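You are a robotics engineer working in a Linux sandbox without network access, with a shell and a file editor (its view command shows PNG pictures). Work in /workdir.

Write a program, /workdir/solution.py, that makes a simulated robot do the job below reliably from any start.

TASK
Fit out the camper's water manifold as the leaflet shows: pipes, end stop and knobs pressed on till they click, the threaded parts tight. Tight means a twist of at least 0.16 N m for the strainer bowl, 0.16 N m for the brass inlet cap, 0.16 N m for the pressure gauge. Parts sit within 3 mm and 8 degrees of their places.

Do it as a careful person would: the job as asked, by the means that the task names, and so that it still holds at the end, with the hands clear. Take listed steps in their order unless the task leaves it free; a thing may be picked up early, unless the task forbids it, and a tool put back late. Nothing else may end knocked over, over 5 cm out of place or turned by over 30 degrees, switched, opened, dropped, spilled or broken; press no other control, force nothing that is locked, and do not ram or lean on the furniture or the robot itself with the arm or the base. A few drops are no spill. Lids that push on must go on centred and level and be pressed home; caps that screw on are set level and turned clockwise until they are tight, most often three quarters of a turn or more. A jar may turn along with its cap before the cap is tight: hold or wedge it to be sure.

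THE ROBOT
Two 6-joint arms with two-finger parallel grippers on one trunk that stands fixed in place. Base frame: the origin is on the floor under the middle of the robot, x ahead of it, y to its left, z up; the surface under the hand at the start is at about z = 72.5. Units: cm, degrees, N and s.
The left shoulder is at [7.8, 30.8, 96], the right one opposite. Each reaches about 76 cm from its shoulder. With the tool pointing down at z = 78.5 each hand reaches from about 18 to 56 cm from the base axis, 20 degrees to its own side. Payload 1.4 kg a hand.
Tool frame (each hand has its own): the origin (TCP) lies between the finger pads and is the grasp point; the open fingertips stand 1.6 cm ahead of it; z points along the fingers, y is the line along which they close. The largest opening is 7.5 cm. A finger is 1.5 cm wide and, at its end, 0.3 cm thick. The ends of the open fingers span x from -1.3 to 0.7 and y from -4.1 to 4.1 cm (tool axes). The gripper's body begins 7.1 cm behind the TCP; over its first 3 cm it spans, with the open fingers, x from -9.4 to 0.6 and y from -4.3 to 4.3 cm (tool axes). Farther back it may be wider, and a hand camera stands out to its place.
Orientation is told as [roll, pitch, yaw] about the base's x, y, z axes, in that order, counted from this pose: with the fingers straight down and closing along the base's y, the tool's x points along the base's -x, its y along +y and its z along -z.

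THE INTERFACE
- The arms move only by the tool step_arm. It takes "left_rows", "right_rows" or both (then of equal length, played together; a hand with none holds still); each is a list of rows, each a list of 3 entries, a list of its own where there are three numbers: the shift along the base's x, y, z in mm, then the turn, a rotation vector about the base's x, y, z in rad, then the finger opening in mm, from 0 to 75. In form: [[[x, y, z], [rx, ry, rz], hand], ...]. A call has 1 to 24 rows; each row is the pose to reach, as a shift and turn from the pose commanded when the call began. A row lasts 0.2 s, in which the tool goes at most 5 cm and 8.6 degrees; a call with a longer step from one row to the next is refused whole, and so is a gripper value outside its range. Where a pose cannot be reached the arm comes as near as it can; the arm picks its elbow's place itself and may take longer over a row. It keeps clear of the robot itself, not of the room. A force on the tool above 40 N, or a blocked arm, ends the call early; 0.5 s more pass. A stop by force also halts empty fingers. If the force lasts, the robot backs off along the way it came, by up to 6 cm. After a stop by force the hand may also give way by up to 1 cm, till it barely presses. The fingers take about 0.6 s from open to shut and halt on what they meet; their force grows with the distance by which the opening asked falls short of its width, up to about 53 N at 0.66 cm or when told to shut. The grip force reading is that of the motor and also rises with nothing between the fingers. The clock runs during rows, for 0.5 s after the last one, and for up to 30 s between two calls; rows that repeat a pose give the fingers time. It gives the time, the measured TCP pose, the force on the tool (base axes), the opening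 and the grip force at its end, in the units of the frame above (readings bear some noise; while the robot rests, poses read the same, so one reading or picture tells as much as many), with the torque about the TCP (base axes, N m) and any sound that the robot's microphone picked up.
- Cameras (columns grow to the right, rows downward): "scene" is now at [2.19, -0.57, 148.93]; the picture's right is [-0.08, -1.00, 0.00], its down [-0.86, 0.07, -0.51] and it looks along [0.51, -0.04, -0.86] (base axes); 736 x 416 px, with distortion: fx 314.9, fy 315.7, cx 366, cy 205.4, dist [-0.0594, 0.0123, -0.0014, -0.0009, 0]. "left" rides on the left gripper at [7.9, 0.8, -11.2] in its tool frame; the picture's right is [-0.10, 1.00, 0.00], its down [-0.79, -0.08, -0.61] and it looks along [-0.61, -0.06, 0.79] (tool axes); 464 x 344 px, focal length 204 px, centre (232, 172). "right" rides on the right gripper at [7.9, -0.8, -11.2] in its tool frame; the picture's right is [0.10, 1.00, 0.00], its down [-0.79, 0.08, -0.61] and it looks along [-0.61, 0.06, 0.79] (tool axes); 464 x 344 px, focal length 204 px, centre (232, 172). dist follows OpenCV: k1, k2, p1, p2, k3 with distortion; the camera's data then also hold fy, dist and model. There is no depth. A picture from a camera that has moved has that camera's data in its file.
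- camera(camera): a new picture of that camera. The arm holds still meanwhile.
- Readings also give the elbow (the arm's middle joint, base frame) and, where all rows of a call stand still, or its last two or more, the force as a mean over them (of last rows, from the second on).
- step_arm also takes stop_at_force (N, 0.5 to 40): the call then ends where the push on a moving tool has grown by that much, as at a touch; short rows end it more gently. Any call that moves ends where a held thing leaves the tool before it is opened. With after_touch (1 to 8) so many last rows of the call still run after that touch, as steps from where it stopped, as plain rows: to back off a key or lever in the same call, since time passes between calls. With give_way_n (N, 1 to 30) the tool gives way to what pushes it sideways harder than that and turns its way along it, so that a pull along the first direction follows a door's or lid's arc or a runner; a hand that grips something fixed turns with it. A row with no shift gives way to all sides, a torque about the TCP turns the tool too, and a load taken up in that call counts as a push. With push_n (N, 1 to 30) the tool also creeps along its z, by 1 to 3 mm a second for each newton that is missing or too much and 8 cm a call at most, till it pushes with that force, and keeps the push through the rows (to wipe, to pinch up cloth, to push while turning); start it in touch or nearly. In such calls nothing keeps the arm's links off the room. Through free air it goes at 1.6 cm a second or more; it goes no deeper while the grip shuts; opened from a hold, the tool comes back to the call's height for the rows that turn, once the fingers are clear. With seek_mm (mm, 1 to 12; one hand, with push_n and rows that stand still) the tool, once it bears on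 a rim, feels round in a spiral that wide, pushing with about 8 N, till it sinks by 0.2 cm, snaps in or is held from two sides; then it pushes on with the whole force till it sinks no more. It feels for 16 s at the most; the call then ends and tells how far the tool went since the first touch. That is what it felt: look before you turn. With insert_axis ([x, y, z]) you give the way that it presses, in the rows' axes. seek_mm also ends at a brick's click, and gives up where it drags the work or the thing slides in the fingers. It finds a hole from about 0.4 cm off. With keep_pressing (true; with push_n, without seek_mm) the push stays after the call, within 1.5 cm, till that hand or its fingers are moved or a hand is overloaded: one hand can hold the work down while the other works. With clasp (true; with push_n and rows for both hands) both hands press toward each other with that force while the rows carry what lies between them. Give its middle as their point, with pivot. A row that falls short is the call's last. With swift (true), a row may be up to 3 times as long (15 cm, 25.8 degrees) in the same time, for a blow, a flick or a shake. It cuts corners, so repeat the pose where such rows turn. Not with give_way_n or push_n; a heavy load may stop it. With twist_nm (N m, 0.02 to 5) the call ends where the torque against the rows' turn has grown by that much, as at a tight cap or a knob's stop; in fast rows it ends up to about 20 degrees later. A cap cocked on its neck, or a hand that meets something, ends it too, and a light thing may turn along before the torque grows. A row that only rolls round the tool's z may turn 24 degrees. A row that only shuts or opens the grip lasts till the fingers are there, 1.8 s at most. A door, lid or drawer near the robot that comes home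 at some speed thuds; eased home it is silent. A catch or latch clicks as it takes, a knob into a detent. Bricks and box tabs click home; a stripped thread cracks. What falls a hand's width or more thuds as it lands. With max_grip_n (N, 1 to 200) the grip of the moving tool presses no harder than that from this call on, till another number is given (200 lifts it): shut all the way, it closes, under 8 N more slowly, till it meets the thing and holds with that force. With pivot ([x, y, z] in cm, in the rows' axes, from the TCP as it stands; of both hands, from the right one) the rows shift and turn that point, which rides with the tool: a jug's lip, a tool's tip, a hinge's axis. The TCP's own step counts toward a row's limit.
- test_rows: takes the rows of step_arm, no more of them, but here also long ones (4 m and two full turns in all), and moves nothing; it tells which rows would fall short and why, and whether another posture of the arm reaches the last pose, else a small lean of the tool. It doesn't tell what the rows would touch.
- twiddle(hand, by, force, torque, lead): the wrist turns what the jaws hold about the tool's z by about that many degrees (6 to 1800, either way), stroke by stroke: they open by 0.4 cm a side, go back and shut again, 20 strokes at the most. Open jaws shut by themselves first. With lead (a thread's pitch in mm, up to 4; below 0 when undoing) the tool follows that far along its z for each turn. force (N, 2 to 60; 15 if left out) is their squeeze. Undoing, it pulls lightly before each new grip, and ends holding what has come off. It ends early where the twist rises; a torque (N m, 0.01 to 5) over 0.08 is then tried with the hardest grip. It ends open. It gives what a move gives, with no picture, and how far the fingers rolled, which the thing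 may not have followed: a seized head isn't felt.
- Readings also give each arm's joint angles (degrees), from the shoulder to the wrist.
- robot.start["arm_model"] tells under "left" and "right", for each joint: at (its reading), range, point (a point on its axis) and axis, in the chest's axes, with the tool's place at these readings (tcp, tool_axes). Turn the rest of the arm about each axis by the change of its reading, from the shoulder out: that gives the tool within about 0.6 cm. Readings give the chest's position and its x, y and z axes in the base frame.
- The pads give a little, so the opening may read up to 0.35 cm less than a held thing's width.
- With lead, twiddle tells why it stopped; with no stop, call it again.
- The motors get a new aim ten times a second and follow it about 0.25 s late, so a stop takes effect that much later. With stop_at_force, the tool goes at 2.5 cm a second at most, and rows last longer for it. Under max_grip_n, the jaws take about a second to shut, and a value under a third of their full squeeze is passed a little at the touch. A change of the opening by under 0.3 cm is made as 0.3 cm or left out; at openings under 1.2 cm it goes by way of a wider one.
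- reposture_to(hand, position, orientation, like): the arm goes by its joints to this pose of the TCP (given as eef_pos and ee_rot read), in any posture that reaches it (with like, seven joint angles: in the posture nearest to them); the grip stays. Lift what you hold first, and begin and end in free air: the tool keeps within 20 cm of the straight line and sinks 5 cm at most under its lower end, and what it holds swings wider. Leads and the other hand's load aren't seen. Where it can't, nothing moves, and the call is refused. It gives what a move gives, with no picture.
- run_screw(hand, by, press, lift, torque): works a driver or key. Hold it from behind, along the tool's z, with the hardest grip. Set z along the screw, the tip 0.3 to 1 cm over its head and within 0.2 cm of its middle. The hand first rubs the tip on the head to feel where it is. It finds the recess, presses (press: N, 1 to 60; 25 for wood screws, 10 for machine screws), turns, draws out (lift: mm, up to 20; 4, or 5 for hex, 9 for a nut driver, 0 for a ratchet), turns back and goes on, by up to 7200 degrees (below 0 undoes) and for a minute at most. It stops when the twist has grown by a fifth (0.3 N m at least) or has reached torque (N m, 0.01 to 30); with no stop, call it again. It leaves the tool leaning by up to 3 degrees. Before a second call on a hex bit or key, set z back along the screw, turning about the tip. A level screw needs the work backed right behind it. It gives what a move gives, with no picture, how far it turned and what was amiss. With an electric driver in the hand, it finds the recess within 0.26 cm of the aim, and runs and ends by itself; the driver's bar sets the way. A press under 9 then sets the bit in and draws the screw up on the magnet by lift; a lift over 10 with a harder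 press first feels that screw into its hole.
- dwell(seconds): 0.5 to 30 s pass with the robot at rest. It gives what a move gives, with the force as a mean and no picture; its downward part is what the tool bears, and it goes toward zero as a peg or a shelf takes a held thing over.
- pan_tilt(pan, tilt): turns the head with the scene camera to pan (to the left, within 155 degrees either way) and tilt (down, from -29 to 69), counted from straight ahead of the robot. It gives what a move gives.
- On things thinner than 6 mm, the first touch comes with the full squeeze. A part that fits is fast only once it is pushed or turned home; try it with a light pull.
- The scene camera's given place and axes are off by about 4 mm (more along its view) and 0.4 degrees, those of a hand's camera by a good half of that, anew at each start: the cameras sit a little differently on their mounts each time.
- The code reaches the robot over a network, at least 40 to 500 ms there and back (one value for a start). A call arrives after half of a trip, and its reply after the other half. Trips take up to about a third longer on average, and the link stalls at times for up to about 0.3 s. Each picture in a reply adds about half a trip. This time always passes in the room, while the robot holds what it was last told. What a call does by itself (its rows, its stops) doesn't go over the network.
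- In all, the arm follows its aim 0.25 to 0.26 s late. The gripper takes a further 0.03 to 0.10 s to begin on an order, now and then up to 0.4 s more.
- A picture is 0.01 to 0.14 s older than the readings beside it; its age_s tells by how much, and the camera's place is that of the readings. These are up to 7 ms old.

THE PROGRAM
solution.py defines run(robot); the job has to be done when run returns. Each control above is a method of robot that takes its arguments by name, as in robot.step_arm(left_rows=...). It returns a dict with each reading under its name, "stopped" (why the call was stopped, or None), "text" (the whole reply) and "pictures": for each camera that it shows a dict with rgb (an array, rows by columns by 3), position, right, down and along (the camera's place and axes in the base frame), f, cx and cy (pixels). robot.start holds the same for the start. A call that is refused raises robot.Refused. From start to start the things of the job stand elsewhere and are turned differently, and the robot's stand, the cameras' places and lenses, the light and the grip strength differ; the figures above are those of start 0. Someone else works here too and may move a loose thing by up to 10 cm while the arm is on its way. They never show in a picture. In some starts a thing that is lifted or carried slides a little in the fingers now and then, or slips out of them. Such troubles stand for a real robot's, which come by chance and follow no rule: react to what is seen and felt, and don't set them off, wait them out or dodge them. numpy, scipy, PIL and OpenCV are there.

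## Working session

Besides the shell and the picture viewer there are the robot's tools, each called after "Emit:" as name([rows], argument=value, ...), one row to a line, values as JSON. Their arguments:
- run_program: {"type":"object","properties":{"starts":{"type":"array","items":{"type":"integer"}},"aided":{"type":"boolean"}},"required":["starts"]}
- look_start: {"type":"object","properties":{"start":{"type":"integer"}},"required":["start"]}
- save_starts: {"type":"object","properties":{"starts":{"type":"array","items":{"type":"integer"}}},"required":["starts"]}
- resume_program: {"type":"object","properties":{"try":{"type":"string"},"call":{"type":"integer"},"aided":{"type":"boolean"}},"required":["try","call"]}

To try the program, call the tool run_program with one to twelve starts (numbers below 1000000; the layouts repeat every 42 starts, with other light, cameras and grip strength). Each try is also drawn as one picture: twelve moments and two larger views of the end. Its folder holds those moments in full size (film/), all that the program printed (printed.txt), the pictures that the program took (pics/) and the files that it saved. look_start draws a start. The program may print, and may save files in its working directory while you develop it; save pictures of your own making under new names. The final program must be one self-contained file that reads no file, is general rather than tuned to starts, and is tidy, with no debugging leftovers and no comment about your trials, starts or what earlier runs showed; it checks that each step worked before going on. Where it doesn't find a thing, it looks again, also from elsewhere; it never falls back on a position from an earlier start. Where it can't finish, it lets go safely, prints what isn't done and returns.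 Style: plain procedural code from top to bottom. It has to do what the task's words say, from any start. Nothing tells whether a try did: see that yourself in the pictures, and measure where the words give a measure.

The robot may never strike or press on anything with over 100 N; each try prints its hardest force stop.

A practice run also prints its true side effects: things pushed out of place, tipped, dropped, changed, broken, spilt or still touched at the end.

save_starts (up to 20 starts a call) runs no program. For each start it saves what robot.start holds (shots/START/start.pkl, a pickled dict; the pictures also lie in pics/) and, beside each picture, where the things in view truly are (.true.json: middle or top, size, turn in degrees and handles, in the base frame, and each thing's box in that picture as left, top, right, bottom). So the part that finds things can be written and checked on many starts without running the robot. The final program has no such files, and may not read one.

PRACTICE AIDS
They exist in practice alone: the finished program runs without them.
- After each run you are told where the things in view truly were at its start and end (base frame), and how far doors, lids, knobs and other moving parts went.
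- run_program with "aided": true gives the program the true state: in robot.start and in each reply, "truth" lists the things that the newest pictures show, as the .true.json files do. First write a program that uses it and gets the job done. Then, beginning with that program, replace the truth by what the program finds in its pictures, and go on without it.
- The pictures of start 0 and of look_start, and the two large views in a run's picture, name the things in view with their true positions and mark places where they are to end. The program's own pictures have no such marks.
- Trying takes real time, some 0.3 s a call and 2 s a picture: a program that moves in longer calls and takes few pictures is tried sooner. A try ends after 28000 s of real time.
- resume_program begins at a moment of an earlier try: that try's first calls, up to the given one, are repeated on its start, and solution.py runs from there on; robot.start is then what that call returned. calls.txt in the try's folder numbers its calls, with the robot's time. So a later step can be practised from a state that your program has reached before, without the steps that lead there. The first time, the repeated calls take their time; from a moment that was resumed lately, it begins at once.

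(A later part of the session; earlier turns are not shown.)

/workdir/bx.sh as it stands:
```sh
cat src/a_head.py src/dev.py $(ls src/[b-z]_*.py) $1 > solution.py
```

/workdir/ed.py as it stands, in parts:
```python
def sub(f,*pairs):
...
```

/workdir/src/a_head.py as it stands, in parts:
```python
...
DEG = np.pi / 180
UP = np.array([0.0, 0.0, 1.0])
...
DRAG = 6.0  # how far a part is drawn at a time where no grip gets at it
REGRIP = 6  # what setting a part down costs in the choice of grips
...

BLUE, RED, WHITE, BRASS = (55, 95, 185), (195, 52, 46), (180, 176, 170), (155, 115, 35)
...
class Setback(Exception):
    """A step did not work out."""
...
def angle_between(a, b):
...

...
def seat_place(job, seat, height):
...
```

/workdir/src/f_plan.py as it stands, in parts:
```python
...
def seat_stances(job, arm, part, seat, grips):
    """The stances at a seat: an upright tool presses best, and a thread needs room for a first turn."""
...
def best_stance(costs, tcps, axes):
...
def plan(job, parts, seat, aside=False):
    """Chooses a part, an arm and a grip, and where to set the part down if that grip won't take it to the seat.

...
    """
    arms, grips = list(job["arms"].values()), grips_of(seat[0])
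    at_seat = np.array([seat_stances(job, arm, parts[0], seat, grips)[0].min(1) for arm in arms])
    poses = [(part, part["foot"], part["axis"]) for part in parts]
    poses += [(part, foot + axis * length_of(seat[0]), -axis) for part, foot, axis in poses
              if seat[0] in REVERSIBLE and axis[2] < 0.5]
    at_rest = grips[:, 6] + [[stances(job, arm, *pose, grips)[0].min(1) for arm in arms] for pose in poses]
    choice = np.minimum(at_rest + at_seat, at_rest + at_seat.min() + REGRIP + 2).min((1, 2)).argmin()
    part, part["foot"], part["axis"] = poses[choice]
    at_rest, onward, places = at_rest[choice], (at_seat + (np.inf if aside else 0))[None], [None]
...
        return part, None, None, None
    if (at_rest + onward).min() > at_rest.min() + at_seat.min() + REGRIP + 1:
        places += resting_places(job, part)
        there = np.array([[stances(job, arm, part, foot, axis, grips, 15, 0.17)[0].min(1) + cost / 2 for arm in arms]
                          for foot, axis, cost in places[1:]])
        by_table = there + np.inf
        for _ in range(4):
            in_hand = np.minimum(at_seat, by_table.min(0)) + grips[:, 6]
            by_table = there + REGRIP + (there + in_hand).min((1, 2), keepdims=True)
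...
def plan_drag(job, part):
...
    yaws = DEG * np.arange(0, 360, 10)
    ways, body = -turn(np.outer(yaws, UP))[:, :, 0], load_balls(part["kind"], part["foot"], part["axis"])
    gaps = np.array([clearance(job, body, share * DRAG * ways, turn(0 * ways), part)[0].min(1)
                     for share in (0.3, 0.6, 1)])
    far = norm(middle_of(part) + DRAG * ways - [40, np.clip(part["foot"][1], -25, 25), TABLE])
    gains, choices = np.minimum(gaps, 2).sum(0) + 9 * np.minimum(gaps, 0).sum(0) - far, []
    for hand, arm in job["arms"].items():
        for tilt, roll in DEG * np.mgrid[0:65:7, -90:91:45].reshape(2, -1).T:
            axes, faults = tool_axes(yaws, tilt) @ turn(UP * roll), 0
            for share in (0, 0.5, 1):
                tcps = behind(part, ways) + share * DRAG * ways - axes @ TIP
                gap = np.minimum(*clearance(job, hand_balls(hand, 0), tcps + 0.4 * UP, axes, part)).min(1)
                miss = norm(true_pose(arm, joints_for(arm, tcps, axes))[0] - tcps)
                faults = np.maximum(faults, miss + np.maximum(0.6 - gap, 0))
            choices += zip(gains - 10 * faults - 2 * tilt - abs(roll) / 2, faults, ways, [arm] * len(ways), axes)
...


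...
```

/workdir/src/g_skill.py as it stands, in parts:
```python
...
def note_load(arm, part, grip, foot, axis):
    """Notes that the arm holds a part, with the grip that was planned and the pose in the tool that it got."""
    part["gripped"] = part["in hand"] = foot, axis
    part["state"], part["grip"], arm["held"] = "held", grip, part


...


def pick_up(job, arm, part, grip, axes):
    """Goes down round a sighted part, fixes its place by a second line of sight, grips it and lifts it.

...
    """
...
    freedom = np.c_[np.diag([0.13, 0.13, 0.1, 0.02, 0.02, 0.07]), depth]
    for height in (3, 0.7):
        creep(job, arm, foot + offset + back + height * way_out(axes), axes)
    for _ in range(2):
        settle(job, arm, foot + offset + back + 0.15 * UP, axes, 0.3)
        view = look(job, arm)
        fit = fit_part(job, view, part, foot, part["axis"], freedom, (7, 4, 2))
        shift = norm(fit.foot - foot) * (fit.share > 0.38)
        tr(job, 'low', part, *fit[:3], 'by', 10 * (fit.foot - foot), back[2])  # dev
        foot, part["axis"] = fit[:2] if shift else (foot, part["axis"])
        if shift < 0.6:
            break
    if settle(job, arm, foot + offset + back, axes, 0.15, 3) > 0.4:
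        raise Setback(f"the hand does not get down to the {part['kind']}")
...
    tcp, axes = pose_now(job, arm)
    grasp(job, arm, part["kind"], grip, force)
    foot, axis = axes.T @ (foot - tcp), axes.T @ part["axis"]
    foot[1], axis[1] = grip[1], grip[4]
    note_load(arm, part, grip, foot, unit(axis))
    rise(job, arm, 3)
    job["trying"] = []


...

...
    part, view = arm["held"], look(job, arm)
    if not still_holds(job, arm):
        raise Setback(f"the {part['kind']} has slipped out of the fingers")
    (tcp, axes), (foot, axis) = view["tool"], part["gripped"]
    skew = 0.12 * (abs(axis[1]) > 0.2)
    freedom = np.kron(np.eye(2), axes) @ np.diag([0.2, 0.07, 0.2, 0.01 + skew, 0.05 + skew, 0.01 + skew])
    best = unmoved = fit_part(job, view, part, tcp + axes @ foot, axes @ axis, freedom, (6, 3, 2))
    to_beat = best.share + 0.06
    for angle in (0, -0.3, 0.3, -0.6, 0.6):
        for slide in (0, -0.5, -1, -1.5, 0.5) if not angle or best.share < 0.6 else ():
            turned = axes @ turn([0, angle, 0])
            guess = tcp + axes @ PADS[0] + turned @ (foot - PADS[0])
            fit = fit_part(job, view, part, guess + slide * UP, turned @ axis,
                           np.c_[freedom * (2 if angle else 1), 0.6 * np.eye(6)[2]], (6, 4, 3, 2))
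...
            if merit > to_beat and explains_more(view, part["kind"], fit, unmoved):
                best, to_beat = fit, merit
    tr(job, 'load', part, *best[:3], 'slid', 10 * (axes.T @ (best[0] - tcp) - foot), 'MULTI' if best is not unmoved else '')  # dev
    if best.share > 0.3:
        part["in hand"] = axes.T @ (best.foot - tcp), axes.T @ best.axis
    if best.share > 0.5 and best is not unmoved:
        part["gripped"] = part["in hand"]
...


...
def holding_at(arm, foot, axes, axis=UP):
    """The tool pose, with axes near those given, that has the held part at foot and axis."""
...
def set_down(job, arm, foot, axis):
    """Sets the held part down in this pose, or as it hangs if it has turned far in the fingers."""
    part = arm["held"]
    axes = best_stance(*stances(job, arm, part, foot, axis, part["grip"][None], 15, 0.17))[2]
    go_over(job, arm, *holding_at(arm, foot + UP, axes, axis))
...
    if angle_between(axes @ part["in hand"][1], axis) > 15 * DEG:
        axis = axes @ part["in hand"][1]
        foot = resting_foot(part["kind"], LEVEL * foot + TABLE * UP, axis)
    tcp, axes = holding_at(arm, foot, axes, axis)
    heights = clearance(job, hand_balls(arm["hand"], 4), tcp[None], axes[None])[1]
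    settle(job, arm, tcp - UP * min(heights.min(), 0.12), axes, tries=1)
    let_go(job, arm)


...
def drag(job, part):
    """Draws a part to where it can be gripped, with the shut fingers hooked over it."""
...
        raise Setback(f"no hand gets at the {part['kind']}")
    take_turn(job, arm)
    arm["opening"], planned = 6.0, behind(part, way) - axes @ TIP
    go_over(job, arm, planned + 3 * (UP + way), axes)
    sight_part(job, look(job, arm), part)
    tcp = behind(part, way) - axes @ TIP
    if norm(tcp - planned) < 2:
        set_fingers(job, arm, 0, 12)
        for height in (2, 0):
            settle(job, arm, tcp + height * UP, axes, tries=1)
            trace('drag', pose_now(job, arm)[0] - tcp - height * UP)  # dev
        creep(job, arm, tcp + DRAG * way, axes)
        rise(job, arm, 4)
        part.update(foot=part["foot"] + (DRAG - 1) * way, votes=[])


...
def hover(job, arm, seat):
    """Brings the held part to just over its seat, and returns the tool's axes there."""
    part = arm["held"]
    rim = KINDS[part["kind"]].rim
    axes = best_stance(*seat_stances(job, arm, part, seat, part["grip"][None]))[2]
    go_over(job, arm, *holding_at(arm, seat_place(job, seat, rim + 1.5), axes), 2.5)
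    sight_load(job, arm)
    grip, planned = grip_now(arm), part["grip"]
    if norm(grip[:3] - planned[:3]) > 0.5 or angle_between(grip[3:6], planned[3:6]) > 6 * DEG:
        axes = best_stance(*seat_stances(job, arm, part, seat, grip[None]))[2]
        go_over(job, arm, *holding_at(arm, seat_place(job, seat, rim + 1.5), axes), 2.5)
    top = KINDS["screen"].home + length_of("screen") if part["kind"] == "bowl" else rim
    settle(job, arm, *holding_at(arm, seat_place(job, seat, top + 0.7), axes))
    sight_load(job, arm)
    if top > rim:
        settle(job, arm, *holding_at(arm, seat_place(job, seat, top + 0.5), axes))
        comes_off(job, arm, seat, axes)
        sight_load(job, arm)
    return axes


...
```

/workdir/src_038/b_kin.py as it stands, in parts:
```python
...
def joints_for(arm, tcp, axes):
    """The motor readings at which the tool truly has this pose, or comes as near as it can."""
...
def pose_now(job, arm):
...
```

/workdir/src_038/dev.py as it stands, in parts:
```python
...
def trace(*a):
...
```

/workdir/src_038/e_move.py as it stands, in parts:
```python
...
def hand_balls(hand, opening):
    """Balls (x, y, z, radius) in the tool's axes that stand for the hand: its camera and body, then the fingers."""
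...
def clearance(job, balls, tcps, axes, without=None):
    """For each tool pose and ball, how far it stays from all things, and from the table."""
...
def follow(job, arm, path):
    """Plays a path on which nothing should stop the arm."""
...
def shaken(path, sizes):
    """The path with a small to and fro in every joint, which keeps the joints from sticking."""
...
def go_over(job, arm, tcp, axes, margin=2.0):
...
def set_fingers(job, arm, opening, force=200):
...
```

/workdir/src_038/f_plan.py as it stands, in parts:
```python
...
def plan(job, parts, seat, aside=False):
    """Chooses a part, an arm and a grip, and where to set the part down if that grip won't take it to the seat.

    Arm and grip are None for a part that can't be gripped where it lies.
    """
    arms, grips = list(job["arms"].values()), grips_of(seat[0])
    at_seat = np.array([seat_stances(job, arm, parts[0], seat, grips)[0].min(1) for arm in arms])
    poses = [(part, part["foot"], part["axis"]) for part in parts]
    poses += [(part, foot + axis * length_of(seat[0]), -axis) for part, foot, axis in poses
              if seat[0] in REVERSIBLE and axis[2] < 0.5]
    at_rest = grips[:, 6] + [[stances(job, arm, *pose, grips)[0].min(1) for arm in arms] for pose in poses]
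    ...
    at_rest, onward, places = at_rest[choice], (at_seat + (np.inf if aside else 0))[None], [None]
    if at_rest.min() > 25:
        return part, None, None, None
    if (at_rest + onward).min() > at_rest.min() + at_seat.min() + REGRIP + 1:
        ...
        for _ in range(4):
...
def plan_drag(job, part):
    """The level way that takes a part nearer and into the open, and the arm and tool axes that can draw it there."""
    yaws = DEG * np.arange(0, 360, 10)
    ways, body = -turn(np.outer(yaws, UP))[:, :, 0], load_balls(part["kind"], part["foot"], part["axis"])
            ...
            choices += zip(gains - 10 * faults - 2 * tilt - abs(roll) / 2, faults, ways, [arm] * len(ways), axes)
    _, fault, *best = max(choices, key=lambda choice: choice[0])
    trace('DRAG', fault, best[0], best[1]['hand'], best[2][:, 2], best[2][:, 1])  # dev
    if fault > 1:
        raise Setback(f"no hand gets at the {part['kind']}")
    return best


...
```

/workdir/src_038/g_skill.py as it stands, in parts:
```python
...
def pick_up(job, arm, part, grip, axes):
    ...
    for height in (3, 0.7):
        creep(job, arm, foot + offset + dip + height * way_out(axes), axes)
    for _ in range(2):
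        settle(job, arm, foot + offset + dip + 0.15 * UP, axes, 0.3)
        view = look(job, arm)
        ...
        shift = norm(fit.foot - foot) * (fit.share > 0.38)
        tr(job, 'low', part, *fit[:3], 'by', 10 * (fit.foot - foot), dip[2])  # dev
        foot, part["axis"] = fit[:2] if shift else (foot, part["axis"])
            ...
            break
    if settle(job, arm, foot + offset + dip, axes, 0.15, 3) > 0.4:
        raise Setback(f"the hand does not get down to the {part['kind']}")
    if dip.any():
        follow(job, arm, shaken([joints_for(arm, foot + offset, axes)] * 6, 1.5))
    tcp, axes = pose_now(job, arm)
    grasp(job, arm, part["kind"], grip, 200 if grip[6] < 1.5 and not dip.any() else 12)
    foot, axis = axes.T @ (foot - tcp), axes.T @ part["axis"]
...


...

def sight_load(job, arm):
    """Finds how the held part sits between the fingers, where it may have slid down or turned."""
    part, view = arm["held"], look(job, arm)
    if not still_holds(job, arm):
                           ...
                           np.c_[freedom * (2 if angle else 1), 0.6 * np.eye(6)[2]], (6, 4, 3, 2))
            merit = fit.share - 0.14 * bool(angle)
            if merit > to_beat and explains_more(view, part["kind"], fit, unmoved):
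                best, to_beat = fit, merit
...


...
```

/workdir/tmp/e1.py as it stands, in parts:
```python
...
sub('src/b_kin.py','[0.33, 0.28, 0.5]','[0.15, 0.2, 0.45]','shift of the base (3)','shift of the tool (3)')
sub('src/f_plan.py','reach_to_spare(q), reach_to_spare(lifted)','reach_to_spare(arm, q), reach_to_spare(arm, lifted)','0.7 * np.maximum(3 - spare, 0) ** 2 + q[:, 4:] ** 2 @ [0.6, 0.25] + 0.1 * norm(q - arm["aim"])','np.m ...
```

```bash
cd /workdir && export OMP_NUM_THREADS=1 && cp -r src src_038 && python - <<'E'
from ed import *
sub('src/g_skill.py',
'''def pick_up(job, arm, part, grip, axes):
    """Goes down round a sighted part, fixes its place by a second line of sight, grips it and lifts it."""
    balls, offset, (foot, depth) = hand_balls(arm["hand"], arm["opening"]), -axes @ grip[:3], part["seen"]
    dip = UP * max(0.15 - clearance(job, balls, part["foot"] + offset[None], axes[None])[1].min(), 0)
''','''def standoff(job, arm, tcp, axes):
    """The shift back along the fingers that keeps the lower one of slanting jaws off the table."""
    height = clearance(job, hand_balls(arm["hand"], arm["opening"]), tcp[None], axes[None])[1].min()
    return axes[:, 2] / axes[2, 2] * max(0.15 - height, 0)


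def pick_up(job, arm, part, grip, axes):
    """Goes down round a sighted part, fixes its place by a second line of sight, grips it and lifts it.

    Slanting jaws go the last of the way while they close.
    """
    offset, (foot, depth) = -axes @ grip[:3], part["seen"]
    back = standoff(job, arm, part["foot"] + offset, axes)
    force = 12 if back.any() or grip[6] > 1.5 else 200
''',
'foot + offset + dip + height','foot + offset + back + height',
'foot + offset + dip + 0.15','foot + offset + back + 0.15',
"10 * (fit.foot - foot), dip[2])","10 * (fit.foot - foot), back[2])",
'foot + offset + dip, axes, 0.15, 3','foot + offset + back, axes, 0.15, 3',
'''    if dip.any():
        follow(job, arm, shaken([joints_for(arm, foot + offset, axes)] * 6, 1.5))
''','''    while back.any():
        set_fingers(job, arm, arm["opening"] - 0.4, force)
        back = standoff(job, arm, foot + offset, axes) * (arm["opening"] > grip[7] + 0.5)
        follow(job, arm, shaken([joints_for(arm, foot + offset + back, axes)] * 8, np.linspace(2.2, 0.8, 8)))
        trace('  stage', arm['opening'], back[2], 10 * (pose_now(job, arm)[0] - foot - offset - back))  # dev
''',
'grip, 200 if grip[6] < 1.5 and not dip.any() else 12)','grip, force)',
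'''def sight_load(job, arm):
    """Finds how the held part sits between the fingers, where it may have slid down or turned."""
''','''def sight_load(job, arm, most=15 * DEG):
    """Finds how the held part sits between the fingers, where it may have slid down, or turned by so much."""
''',
'''            merit = fit.share - 0.14 * bool(angle)
''','''            merit = (fit.share - 0.14) * (fit.share > 0.64) if angle else fit.share
''',
'''        part["gripped"] = part["in hand"]

''','''        part["gripped"] = part["in hand"]
    if angle_between(part["in hand"][1], part["grip"][3:6]) > most:
        raise Setback(f"the {part['kind']} has turned in the fingers")

''',
'''    sight_load(job, arm)
    if angle_between(axes @ part''','''    sight_load(job, arm, np.pi)
    if angle_between(axes @ part''',
'''    way, arm, axes = plan_drag(job, part)
''','''    fault, way, arm, axes = plan_drag(job, part)
    if fault > 2:
        raise Setback(f"no hand gets at the {part['kind']}")
''',
'''        axes = best_stance(*seat_stances(job, arm, part, seat, grip[None]))[2]
    top =''','''        axes = best_stance(*seat_stances(job, arm, part, seat, grip[None]))[2]
        go_over(job, arm, *holding_at(arm, seat_place(job, seat, rim + 1.5), axes), 2.5)
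    top =''')
sub('src/f_plan.py',
'''    if at_rest.min() > 25:
''','''    if at_rest.min() > AWKWARD and at_rest.min() > AWKWARD + 10 * plan_drag(job, part)[0]:
''',
'''    Arm and grip are None for a part that can't be gripped where it lies.''','''    Arm and grip are None for a part that is better drawn away from where it lies than gripped there.''',
'''    """The level way that takes a part nearer and into the open, and the arm and tool axes that can draw it there."""
''','''    """How to draw a part nearer and into the open: the reach or room lacking, the level way, arm and tool axes."""
''',
'''    _, fault, *best = max(choices, key=lambda choice: choice[0])
    trace('DRAG', fault, best[0], best[1]['hand'], best[2][:, 2], best[2][:, 1])  # dev
    if fault > 1:
        raise Setback(f"no hand gets at the {part['kind']}")
    return best
''','''    best = max(choices, key=lambda choice: choice[0]); trace('DRAG', best[1], best[2], best[3]['hand'], best[4][:, 2], best[4][:, 1])  # dev
    return max(choices, key=lambda choice: choice[0])[1:]
''')
sub('src/a_head.py','''REGRIP = 6  # what setting a part down costs in the choice of grips
''','''REGRIP = 6  # what setting a part down costs in the choice of grips
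AWKWARD = 15  # the cost from which a grip is unsure
''')
E
echo 'ONLY=1' > x_one.py; sh bx.sh x_one.py; timeout 550 python mock.py 024_start9 | tail -5; cat mock.py | head -40
```

```text
calls 62 54 s; not on: ['gauge', 'cap', 'bowl', 'blue knob', 'red knob', 'blue knob', 'red knob', 'red pipe', 'red pipe', 'blue pipe', 'blue pipe', 'screen']
"""mock.py RUN [seed] : runs solution.py on an ideal robot with drawn pictures; the layout comes from RUN's first survey. DROP=kind,kind drops those once."""
import sys,os,pickle,copy,time,numpy as np
sys.path.insert(0,'/workdir');import solution as S
from solution import *
from lab import load,fix
class Robot:
    class Refused(Exception): pass
    def __init__(s,run,seed):
        L=list(load(run).values());e=[e for e in L if e['cam']!='scene'][0];s.w=fix(copy.deepcopy(e['job']));s.rng=np.random.default_rng(seed)
        s.scene={k:v for k,v in L[0]['pic'].items() if k not in('dist','fy')};s.n=0;s.drop=os.environ.get('DROP','').replace('_',' ').split(',')
        s.arms=s.w['arms']
        for a in s.arms.values(): a.update(q=a['aim'],cmd=forward(a['hand'],a['aim']),width=7.5,held=None,lens=a['given lens'])
        s.start=s.reply();s.start['pictures']={h:s.picture(h) for h in SIDE}
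    def reply(s,text='',stopped=None):
        s.n+=1;r=dict(text=text,stopped=stopped,time_s=s.n)
        for h,a in s.arms.items():
            t,ax=forward(h,a['q']);r.update({h+'_eef_pos':t.round(2).tolist(),h+'_ee_rot':Rotation.from_matrix(ax@TOOL_DOWN).as_euler('xyz',degrees=True),h+'_width':a['width'],h+'_grasp_force':50*bool(a['held']),h+'_contact_force':[0,0,0],h+'_moment':[0,0,0]})
        r['truth']=[dict(name=p['kind'],centre=middle_of(p),size=[1],tilt=round(np.arccos(min(p['axis'][2],1))/DEG),yaw=0,foot_top_z=[0]) for p in s.w['parts']]
        return r
    def picture(s,cam):
        drums,blocks=surroundings(s.w);blocks[1]=blocks[1][0],(178,148,100)
        if cam=='scene': p=dict(s.scene)
        else:
            a=s.arms[cam];t,ax=forward(cam,a['q']);A=ax@a['lens axes'];p=dict(rgb=np.zeros((344,464,3)),f=204,cx=232,cy=172,position=t+ax@a['lens'],right=A[:,0],down=A[:,1],along=A[:,2])
        v=new_view(p) if cam=='scene' else hand_view(dict(reply={cam+'_width':a['width']}),dict(a,held=None),p)
        H,W=p['rgb'].shape[:2];im=np.zeros((H,W,3),np.float32);mid=(drums[:,:3]+drums[:,3:6])/2-v['at'];size=np.hypot(norm(drums[:,:3]-drums[:,3:6])/2,drums[:,6])/norm(mid)
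        for y in range(0,H,32):
            for x in range(0,W,32):
                g=np.moveaxis(np.mgrid[y:min(y+32,H),x:min(x+32,W)][::-1],0,-1)*1.;near=np.arccos(unit(mid)@rays(v,np.array([x+16.,y+16])))<size*1.2+.12;near[0]=True
                im[y:y+32,x:x+32]=cast(v,g.reshape(-1,2),drums[near],blocks+v['blocks'])[1].reshape(*g.shape[:2],3)
        if cam=='scene':
            P=on_level(v,np.moveaxis(np.mgrid[:H,:W][::-1],0,-1),TABLE);im[(P[...,0]<22)|(P[...,0]>100)&(im==WOOD).all(2)|(abs(P[...,1])>80)]=60
        p['rgb']=cv2.GaussianBlur(im,None,.6).astype(np.uint8);return p
    def camera(s,camera): return dict(s.reply(),pictures={camera:s.picture(camera)})
    def pan_tilt(s,pan,tilt): return s.reply()
    def rest(s,p,axis=None):
        k=p['kind'];axis=max(resting_axes(KINDS[k].tilts,5),key=lambda a:a@p['axis']) if axis is None else axis;spot=LEVEL*middle_of(p)
        p.update(axis=axis,foot=resting_foot(k,spot+UP*floor_under(s.w,spot),axis))
    def step_arm(s,left_rows=None,right_rows=None,**o):
        h='left' if left_rows else 'right';a=s.arms[h];t0,ax0=a['cmd'];text='';assert len(left_rows or right_rows)<=24
```

Emit:
run_program(starts=[1032,1019,46,60,11,66,1012,1026], aided=true)

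```text
start 1032: the program ran to its end; ended at 616 s after 146 calls; force stops 0; side effects: none; picture: runs/039_start1032/film.png
truly, at the start (base frame, cm): strainer screen middle [62.9, 27.0, 74.3], turned -74.0 degrees; blue pipe middle [41.6, -28.1, 76.3], turned -112.0 degrees; blue valve knob middle [43.3, 19.3, 73.6], turned 76.0 degrees; blue pipe middle [46.6, -30.1, 76.3], turned -112.0 degrees; blue valve knob middle [51.7, 23.0, 73.6], turned -101.0 degrees; red pipe middle [39.2, -34.2, 76.3], turned -112.0 degrees; red valve knob middle [37.8, 26.0, 73.6], turned -34.0 degrees; red pipe middle [44.2, -36.2, 76.3], turned -112.0 degrees; red valve knob middle [48.7, 34.1, 73.6], turned 29.0 degrees; end stop middle [66.6, -4.6, 73.5], turned -102.0 degrees; strainer bowl middle [39.9, 4.1, 74.7], turned -59.0 degrees; brass inlet cap middle [36.0, -16.3, 73.2], turned -41.0 degrees; pressure gauge middle [66.9, -20.1, 74.2], turned -38.0 degrees; parts board middle [45.4, -33.2, 73.5], turned -112.0 degrees; manifold panel middle [54.3, -2.0, 75.4], turned -90.0 degrees
truly, at the end (base frame, cm): strainer screen middle [62.9, 27.0, 74.3], turned -74.0 degrees; blue pipe middle [41.6, -28.1, 76.3], turned -112.0 degrees; blue valve knob middle [43.3, 19.3, 73.6], turned 76.0 degrees; blue pipe middle [46.6, -30.1, 76.3], turned -112.0 degrees; blue valve knob middle [51.7, 23.0, 73.6], turned -101.0 degrees; red pipe middle [39.2, -34.2, 76.3], turned -112.0 degrees; red valve knob middle [37.8, 26.0, 73.6], turned -34.0 degrees; red pipe middle [44.2, -36.2, 76.3], turned -112.0 degrees; red valve knob middle [48.7, 34.1, 73.6], turned 29.0 degrees; end stop middle [58.2, -15.6, 78.0], turned -53.0 degrees; strainer bowl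 middle [39.9, 4.1, 74.7], turned -59.0 degrees; brass inlet cap middle [36.0, -16.3, 73.2], turned -41.0 degrees; pressure gauge middle [73.3, -21.4, 74.3], turned -165.0 degrees; manifold panel middle [54.3, -2.0, 75.4], turned -90.0 degrees; parts board middle [45.4, -33.2, 73.5], turned -112.0 degrees; leaflet middle [83.4, 8.8, 85.8], turned -87.0 degrees
Looking things over again, since the end stop is not where it was seen.
Looking things over again, since the end stop has turned in the fingers.

start 1019: the program ran to its end; ended at 381 s after 112 calls; force stops 0; side effects: none; picture: runs/039_start1019/film.png
truly, at the start (base frame, cm): strainer screen middle [35.5, 0.6, 74.3], turned -22.0 degrees; blue pipe middle [42.5, -19.3, 76.3], turned -63.0 degrees; blue valve knob middle [36.1, 33.5, 73.6], turned -35.0 degrees; blue pipe middle [47.3, -16.9, 76.3], turned -63.0 degrees; blue valve knob middle [47.5, 46.7, 73.6], turned -57.0 degrees; red pipe middle [45.4, -25.2, 76.3], turned -63.0 degrees; red valve knob middle [40.5, 21.4, 73.6], turned -155.0 degrees; red pipe middle [50.3, -22.7, 76.3], turned -63.0 degrees; red valve knob middle [56.2, 31.7, 73.6], turned 105.0 degrees; end stop middle [65.6, 0.7, 73.5], turned 122.0 degrees; strainer bowl middle [66.3, 45.0, 74.7], turned -136.0 degrees; brass inlet cap middle [33.5, -24.4, 73.2], turned 135.0 degrees; pressure gauge middle [65.3, -24.1, 74.2], turned 92.0 degrees; pump head middle [42.5, -55.0, 75.0], turned -90.0 degrees; manifold panel middle [54.4, 8.0, 75.4], turned -90.0 degrees; furred valve plate middle [54.5, -56.0, 73.1], turned -90.0 degrees
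truly, at the end (base frame, cm): strainer screen middle [35.5, 0.6, 74.3], turned -22.0 degrees; blue pipe middle [42.5, -19.3, 76.3], turned -63.0 degrees; blue pipe middle [47.3, -16.9, 76.3], turned -63.0 degrees; blue valve knob middle [47.5, 46.7, 73.6], turned -57.0 degrees; red pipe middle [45.4, -25.2, 76.3], turned -63.0 degrees; red valve knob middle [40.5, 21.4, 73.6], turned -155.0 degrees; red pipe middle [50.3, -22.7, 76.3], turned -63.0 degrees; red valve knob middle [56.2, 31.7, 73.6], turned 105.0 degrees; end stop middle [58.1, -5.5, 78.0], turned -37.0 degrees; strainer bowl middle [66.3, 45.0, 74.7], turned -136.0 degrees; brass inlet cap middle [33.5, -24.4, 73.2], turned 135.0 degrees; pressure gauge middle [65.3, -24.1, 74.2], turned 92.0 degrees; manifold panel middle [54.3, 8.0, 75.4], turned -90.0 degrees; parts board middle [48.8, -19.8, 73.5], turned -63.0 degrees; leaflet middle [80.0, 0.7, 85.8], turned -88.0 degrees; pump head middle [42.5, -55.0, 75.0], turned -90.0 degrees
Looking things over again, since the fingers did not get hold of the end stop.

start 46: the program ran to its end; ended at 257 s after 83 calls; force stops 0; side effects: none; picture: runs/039_start46/film.png
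truly, at the start (base frame, cm): strainer screen middle [37.7, 22.9, 74.3], turned -116.0 degrees; blue pipe middle [41.3, -23.1, 76.3], turned -96.0 degrees; blue valve knob middle [54.4, 27.5, 73.6], turned -70.0 degrees; blue pipe middle [46.7, -23.7, 76.3], turned -96.0 degrees; blue valve knob middle [55.9, 42.0, 73.6], turned 85.0 degrees; red pipe middle [40.6, -29.7, 76.3], turned -96.0 degrees; red valve knob middle [42.9, 9.2, 73.6], turned -10.0 degrees; red pipe middle [46.0, -30.3, 76.3], turned -96.0 degrees; red valve knob middle [43.2, 40.9, 73.6], turned -62.0 degrees; end stop middle [68.7, -3.6, 73.5], turned 67.0 degrees; strainer bowl middle [36.6, 13.3, 74.7], turned -88.0 degrees; brass inlet cap middle [33.3, 6.6, 73.2], turned -160.0 degrees; pressure gauge middle [39.3, 0.4, 74.2], turned -152.0 degrees; manifold panel middle [54.4, 3.0, 75.4], turned -90.0 degrees; parts board middle [46.3, -27.0, 73.5], turned -96.0 degrees
truly, at the end (base frame, cm): strainer screen middle [37.7, 22.9, 74.3], turned -116.0 degrees; blue pipe middle [41.3, -23.1, 76.3], turned -96.0 degrees; blue valve knob middle [54.4, 27.5, 73.6], turned -70.0 degrees; blue pipe middle [46.7, -23.7, 76.3], turned -96.0 degrees; blue valve knob middle [55.9, 42.0, 73.6], turned 85.0 degrees; red pipe middle [40.6, -29.7, 76.3], turned -96.0 degrees; red valve knob middle [42.9, 9.2, 73.6], turned -10.0 degrees; red pipe middle [46.0, -30.3, 76.3], turned -96.0 degrees; red valve knob middle [43.2, 40.9, 73.6], turned -62.0 degrees; end stop middle [58.2, -10.6, 78.0], turned -146.0 degrees; strainer bowl middle [36.6, 13.3, 74.7], turned -88.0 degrees; brass inlet cap middle [33.3, 6.6, 73.2], turned -160.0 degrees; pressure gauge middle [39.3, 0.4, 74.2], turned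 -152.0 degrees; manifold panel middle [54.3, 3.0, 75.4], turned -90.0 degrees; parts board middle [46.3, -27.0, 73.5], turned -96.0 degrees; leaflet middle [87.4, -2.6, 85.8], turned -92.0 degrees

start 60: the program ran to its end; ended at 303 s after 91 calls; force stops 0; side effects: none; picture: runs/039_start60/film.png
truly, at the start (base frame, cm): strainer screen middle [47.7, 34.2, 74.3], turned -114.0 degrees; blue pipe middle [48.8, -9.4, 76.3], turned -82.0 degrees; blue valve knob middle [42.4, 34.1, 73.6], turned -67.0 degrees; blue pipe middle [54.1, -8.7, 76.3], turned -82.0 degrees; blue valve knob middle [56.9, 43.1, 73.6], turned -148.0 degrees; red pipe middle [49.7, -16.0, 76.3], turned -82.0 degrees; red valve knob middle [35.2, 36.9, 73.6], turned -83.0 degrees; red pipe middle [55.0, -15.3, 76.3], turned -82.0 degrees; red valve knob middle [43.3, 39.9, 73.6], turned 178.0 degrees; end stop middle [74.9, -22.6, 73.5], turned -28.0 degrees; strainer bowl middle [55.4, 49.9, 74.7], turned 177.0 degrees; brass inlet cap middle [40.8, 10.7, 73.2], turned -136.0 degrees; pressure gauge middle [38.2, -18.4, 74.2], turned -19.0 degrees; manifold panel middle [54.4, 13.0, 75.4], turned -90.0 degrees; pump head middle [42.5, -50.0, 75.0], turned -90.0 degrees; furred valve plate middle [54.5, -51.0, 73.1], turned -90.0 degrees
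truly, at the end (base frame, cm): strainer screen middle [47.7, 34.2, 74.3], turned -114.0 degrees; blue pipe middle [48.8, -9.4, 76.3], turned -82.0 degrees; blue valve knob middle [42.4, 34.1, 73.6], turned -67.0 degrees; blue pipe middle [54.1, -8.7, 76.3], turned -82.0 degrees; blue valve knob middle [56.9, 43.1, 73.6], turned -148.0 degrees; red pipe middle [49.7, -16.0, 76.3], turned -82.0 degrees; red valve knob middle [35.2, 36.9, 73.6], turned -83.0 degrees; red pipe middle [55.0, -15.3, 76.3], turned -82.0 degrees; red valve knob middle [43.3, 39.9, 73.6], turned 178.0 degrees; end stop middle [58.2, -0.6, 78.0], turned 147.0 degrees; strainer bowl middle [55.4, 49.9, 74.7], turned 177.0 degrees; brass inlet cap middle [40.8, 10.7, 73.2], turned -136.0 degrees; pressure gauge middle [38.2, -18.4, 74.2], turned -19.0 degrees; parts board middle [54.6, -12.0, 73.5], turned -82.0 degrees; manifold panel middle [54.3, 13.0, 75.4], turned -90.0 degrees; leaflet middle [79.1, 3.8, 85.8], turned -97.0 degrees

start 11: the program ran to its end; ended at 482 s after 150 calls; force stops 0; side effects: none; picture: runs/039_start11/film.png
truly, at the start (base frame, cm): strainer screen middle [35.5, 0.6, 74.3], turned -22.0 degrees; blue pipe middle [42.5, -19.3, 76.3], turned -63.0 degrees; blue valve knob middle [36.1, 33.5, 73.6], turned -35.0 degrees; blue pipe middle [47.3, -16.9, 76.3], turned -63.0 degrees; blue valve knob middle [47.5, 46.7, 73.6], turned -57.0 degrees; red pipe middle [45.4, -25.2, 76.3], turned -63.0 degrees; red valve knob middle [40.5, 21.4, 73.6], turned -155.0 degrees; red pipe middle [50.3, -22.7, 76.3], turned -63.0 degrees; red valve knob middle [56.2, 31.7, 73.6], turned 105.0 degrees; end stop middle [65.6, 0.7, 73.5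], turned 122.0 degrees; strainer bowl middle [66.3, 45.0, 74.7], turned -136.0 degrees; brass inlet cap middle [33.5, -24.4, 73.2], turned 135.0 degrees; pressure gauge middle [65.3, -24.1, 74.2], turned 92.0 degrees; pump head middle [42.5, -55.0, 75.0], turned -90.0 degrees; manifold panel middle [54.4, 8.0, 75.4], turned -90.0 degrees; furred valve plate middle [54.5, -56.0, 73.1], turned -90.0 degrees
truly, at the end (base frame, cm): strainer screen middle [35.5, 0.6, 74.3], turned -22.0 degrees; blue pipe middle [42.5, -19.3, 76.3], turned -63.0 degrees; blue pipe middle [47.3, -16.9, 76.3], turned -63.0 degrees; blue valve knob middle [47.5, 46.7, 73.6], turned -57.0 degrees; red pipe middle [45.4, -25.2, 76.3], turned -63.0 degrees; red valve knob middle [40.5, 21.4, 73.6], turned -155.0 degrees; red pipe middle [50.3, -22.7, 76.3], turned -63.0 degrees; red valve knob middle [56.2, 31.7, 73.6], turned 105.0 degrees; end stop middle [58.2, -5.5, 78.0], turned -132.0 degrees; strainer bowl middle [66.3, 45.0, 74.7], turned -136.0 degrees; brass inlet cap middle [33.5, -24.4, 73.2], turned 135.0 degrees; pressure gauge middle [65.3, -24.1, 74.2], turned 92.0 degrees; manifold panel middle [54.3, 8.0, 75.4], turned -90.0 degrees; parts board middle [48.8, -19.8, 73.5], turned -63.0 degrees; leaflet middle [80.0, 0.7, 85.8], turned -88.0 degrees; pump head middle [42.5, -55.0, 75.0], turned -90.0 degrees

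start 66: the program ran to its end; ended at 825 s after 223 calls; force stops 0; side effects: none; picture: runs/039_start66/film.png
truly, at the start (base frame, cm): strainer screen middle [62.9, 27.0, 74.3], turned -74.0 degrees; blue pipe middle [41.6, -28.1, 76.3], turned -112.0 degrees; blue valve knob middle [43.3, 19.3, 73.6], turned 76.0 degrees; blue pipe middle [46.6, -30.1, 76.3], turned -112.0 degrees; blue valve knob middle [51.7, 23.0, 73.6], turned -101.0 degrees; red pipe middle [39.2, -34.2, 76.3], turned -112.0 degrees; red valve knob middle [37.8, 26.0, 73.6], turned -34.0 degrees; red pipe middle [44.2, -36.2, 76.3], turned -112.0 degrees; red valve knob middle [48.7, 34.1, 73.6], turned 29.0 degrees; end stop middle [66.6, -4.6, 73.5], turned -102.0 degrees; strainer bowl middle [39.9, 4.1, 74.7], turned -59.0 degrees; brass inlet cap middle [36.0, -16.3, 73.2], turned -41.0 degrees; pressure gauge middle [66.9, -20.1, 74.2], turned -38.0 degrees; parts board middle [45.4, -33.2, 73.5], turned -112.0 degrees; manifold panel middle [54.3, -2.0, 75.4], turned -90.0 degrees
truly, at the end (base frame, cm): strainer screen middle [62.9, 27.0, 74.3], turned -74.0 degrees; blue pipe middle [41.6, -28.1, 76.3], turned -112.0 degrees; blue valve knob middle [43.3, 19.3, 73.6], turned 76.0 degrees; blue pipe middle [46.6, -30.1, 76.3], turned -112.0 degrees; blue valve knob middle [51.7, 23.0, 73.6], turned -101.0 degrees; red pipe middle [39.2, -34.2, 76.3], turned -112.0 degrees; red valve knob middle [37.8, 26.0, 73.6], turned -34.0 degrees; red pipe middle [44.2, -36.2, 76.3], turned -112.0 degrees; red valve knob middle [48.7, 34.1, 73.6], turned 29.0 degrees; end stop middle [58.2, -15.6, 78.0], turned 141.0 degrees; strainer bowl middle [39.9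, 4.1, 74.7], turned -59.0 degrees; brass inlet cap middle [36.0, -16.3, 73.2], turned -41.0 degrees; pressure gauge middle [66.9, -20.1, 74.2], turned -38.0 degrees; manifold panel middle [54.3, -2.1, 75.4], turned -90.0 degrees; parts board middle [45.4, -33.2, 73.5], turned -112.0 degrees; leaflet middle [83.4, 8.8, 85.8], turned -87.0 degrees
Looking things over again, since the end stop is not where it was seen.
Looking things over again, since the end stop is not where it was seen.
Looking things over again, since the end stop would not go onto its seat.

start 1012: the program ran to its end; ended at 226 s after 72 calls; force stops 0; side effects: none; picture: runs/039_start1012/film.png
truly, at the start (base frame, cm): strainer screen middle [37.7, 22.9, 74.3], turned -116.0 degrees; blue pipe middle [41.3, -23.1, 76.3], turned -96.0 degrees; blue valve knob middle [54.4, 27.5, 73.6], turned -70.0 degrees; blue pipe middle [46.7, -23.7, 76.3], turned -96.0 degrees; blue valve knob middle [55.8, 42.1, 73.6], turned 85.0 degrees; red pipe middle [40.6, -29.7, 76.3], turned -96.0 degrees; red valve knob middle [42.9, 9.2, 73.6], turned -10.0 degrees; red pipe middle [46.0, -30.3, 76.3], turned -96.0 degrees; red valve knob middle [43.2, 40.9, 73.6], turned -62.0 degrees; end stop middle [68.7, -3.6, 73.5], turned 67.0 degrees; strainer bowl middle [36.6, 13.3, 74.7], turned -88.0 degrees; brass inlet cap middle [33.3, 6.6, 73.2], turned -160.0 degrees; pressure gauge middle [39.3, 0.4, 74.2], turned -152.0 degrees; parts board middle [46.3, -27.0, 73.5], turned -96.0 degrees; manifold panel middle [54.3, 3.0, 75.4], turned -90.0 degrees
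truly, at the end (base frame, cm): strainer screen middle [37.7, 22.9, 74.3], turned -116.0 degrees; blue pipe middle [41.3, -23.1, 76.3], turned -96.0 degrees; blue valve knob middle [54.4, 27.5, 73.6], turned -70.0 degrees; blue pipe middle [46.7, -23.7, 76.3], turned -96.0 degrees; blue valve knob middle [55.8, 42.1, 73.6], turned 85.0 degrees; red pipe middle [40.6, -29.7, 76.3], turned -96.0 degrees; red valve knob middle [42.9, 9.2, 73.6], turned -10.0 degrees; red pipe middle [46.0, -30.3, 76.3], turned -96.0 degrees; red valve knob middle [43.2, 40.9, 73.6], turned -62.0 degrees; end stop middle [58.2, -10.5, 78.0], turned 116.0 degrees; strainer bowl middle [36.6, 13.3, 74.7], turned -88.0 degrees; brass inlet cap middle [33.3, 6.6, 73.2], turned -160.0 degrees; pressure gauge middle [39.3, 0.4, 74.2], turned -152.0 degrees; manifold panel middle [54.3, 3.0, 75.4], turned -90.0 degrees; parts board middle [46.3, -27.0, 73.5], turned -96.0 degrees; leaflet middle [87.4, -2.6, 85.8], turned -92.0 degrees

start 1026: the program ran to its end; ended at 307 s after 86 calls; force stops 0; side effects: none; picture: runs/039_start1026/film.png
truly, at the start (base frame, cm): strainer screen middle [47.7, 34.2, 74.3], turned -114.0 degrees; blue pipe middle [48.8, -9.4, 76.3], turned -82.0 degrees; blue valve knob middle [42.4, 34.1, 73.6], turned -67.0 degrees; blue pipe middle [54.1, -8.7, 76.3], turned -82.0 degrees; blue valve knob middle [56.9, 43.1, 73.6], turned -148.0 degrees; red pipe middle [49.7, -16.0, 76.3], turned -82.0 degrees; red valve knob middle [35.2, 36.9, 73.6], turned -83.0 degrees; red pipe middle [55.0, -15.3, 76.3], turned -82.0 degrees; red valve knob middle [43.3, 39.9, 73.6], turned 178.0 degrees; end stop middle [74.9, -22.6,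 73.5], turned -28.0 degrees; strainer bowl middle [55.4, 49.9, 74.7], turned 177.0 degrees; brass inlet cap middle [40.8, 10.7, 73.2], turned -136.0 degrees; pressure gauge middle [38.2, -18.4, 74.2], turned -19.0 degrees; pump head middle [42.5, -50.0, 75.0], turned -90.0 degrees; manifold panel middle [54.4, 13.0, 75.4], turned -90.0 degrees; furred valve plate middle [54.5, -51.0, 73.1], turned -90.0 degrees
truly, at the end (base frame, cm): strainer screen middle [47.7, 34.2, 74.3], turned -114.0 degrees; blue pipe middle [48.8, -9.4, 76.3], turned -82.0 degrees; blue valve knob middle [42.4, 34.1, 73.6], turned -67.0 degrees; blue pipe middle [54.1, -8.7, 76.3], turned -82.0 degrees; blue valve knob middle [56.9, 43.1, 73.6], turned -148.0 degrees; red pipe middle [49.7, -16.0, 76.3], turned -82.0 degrees; red valve knob middle [35.2, 36.9, 73.6], turned -83.0 degrees; red pipe middle [55.0, -15.3, 76.3], turned -82.0 degrees; red valve knob middle [43.3, 39.9, 73.6], turned 178.0 degrees; end stop middle [58.2, -0.6, 78.0], turned 163.0 degrees; strainer bowl middle [55.4, 49.9, 74.7], turned 177.0 degrees; brass inlet cap middle [40.8, 10.7, 73.2], turned -136.0 degrees; pressure gauge middle [38.2, -18.4, 74.2], turned -19.0 degrees; parts board middle [54.6, -12.0, 73.5], turned -82.0 degrees; manifold panel middle [54.3, 13.0, 75.4], turned -90.0 degrees; leaflet middle [79.1, 3.8, 85.8], turned -97.0 degrees
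```

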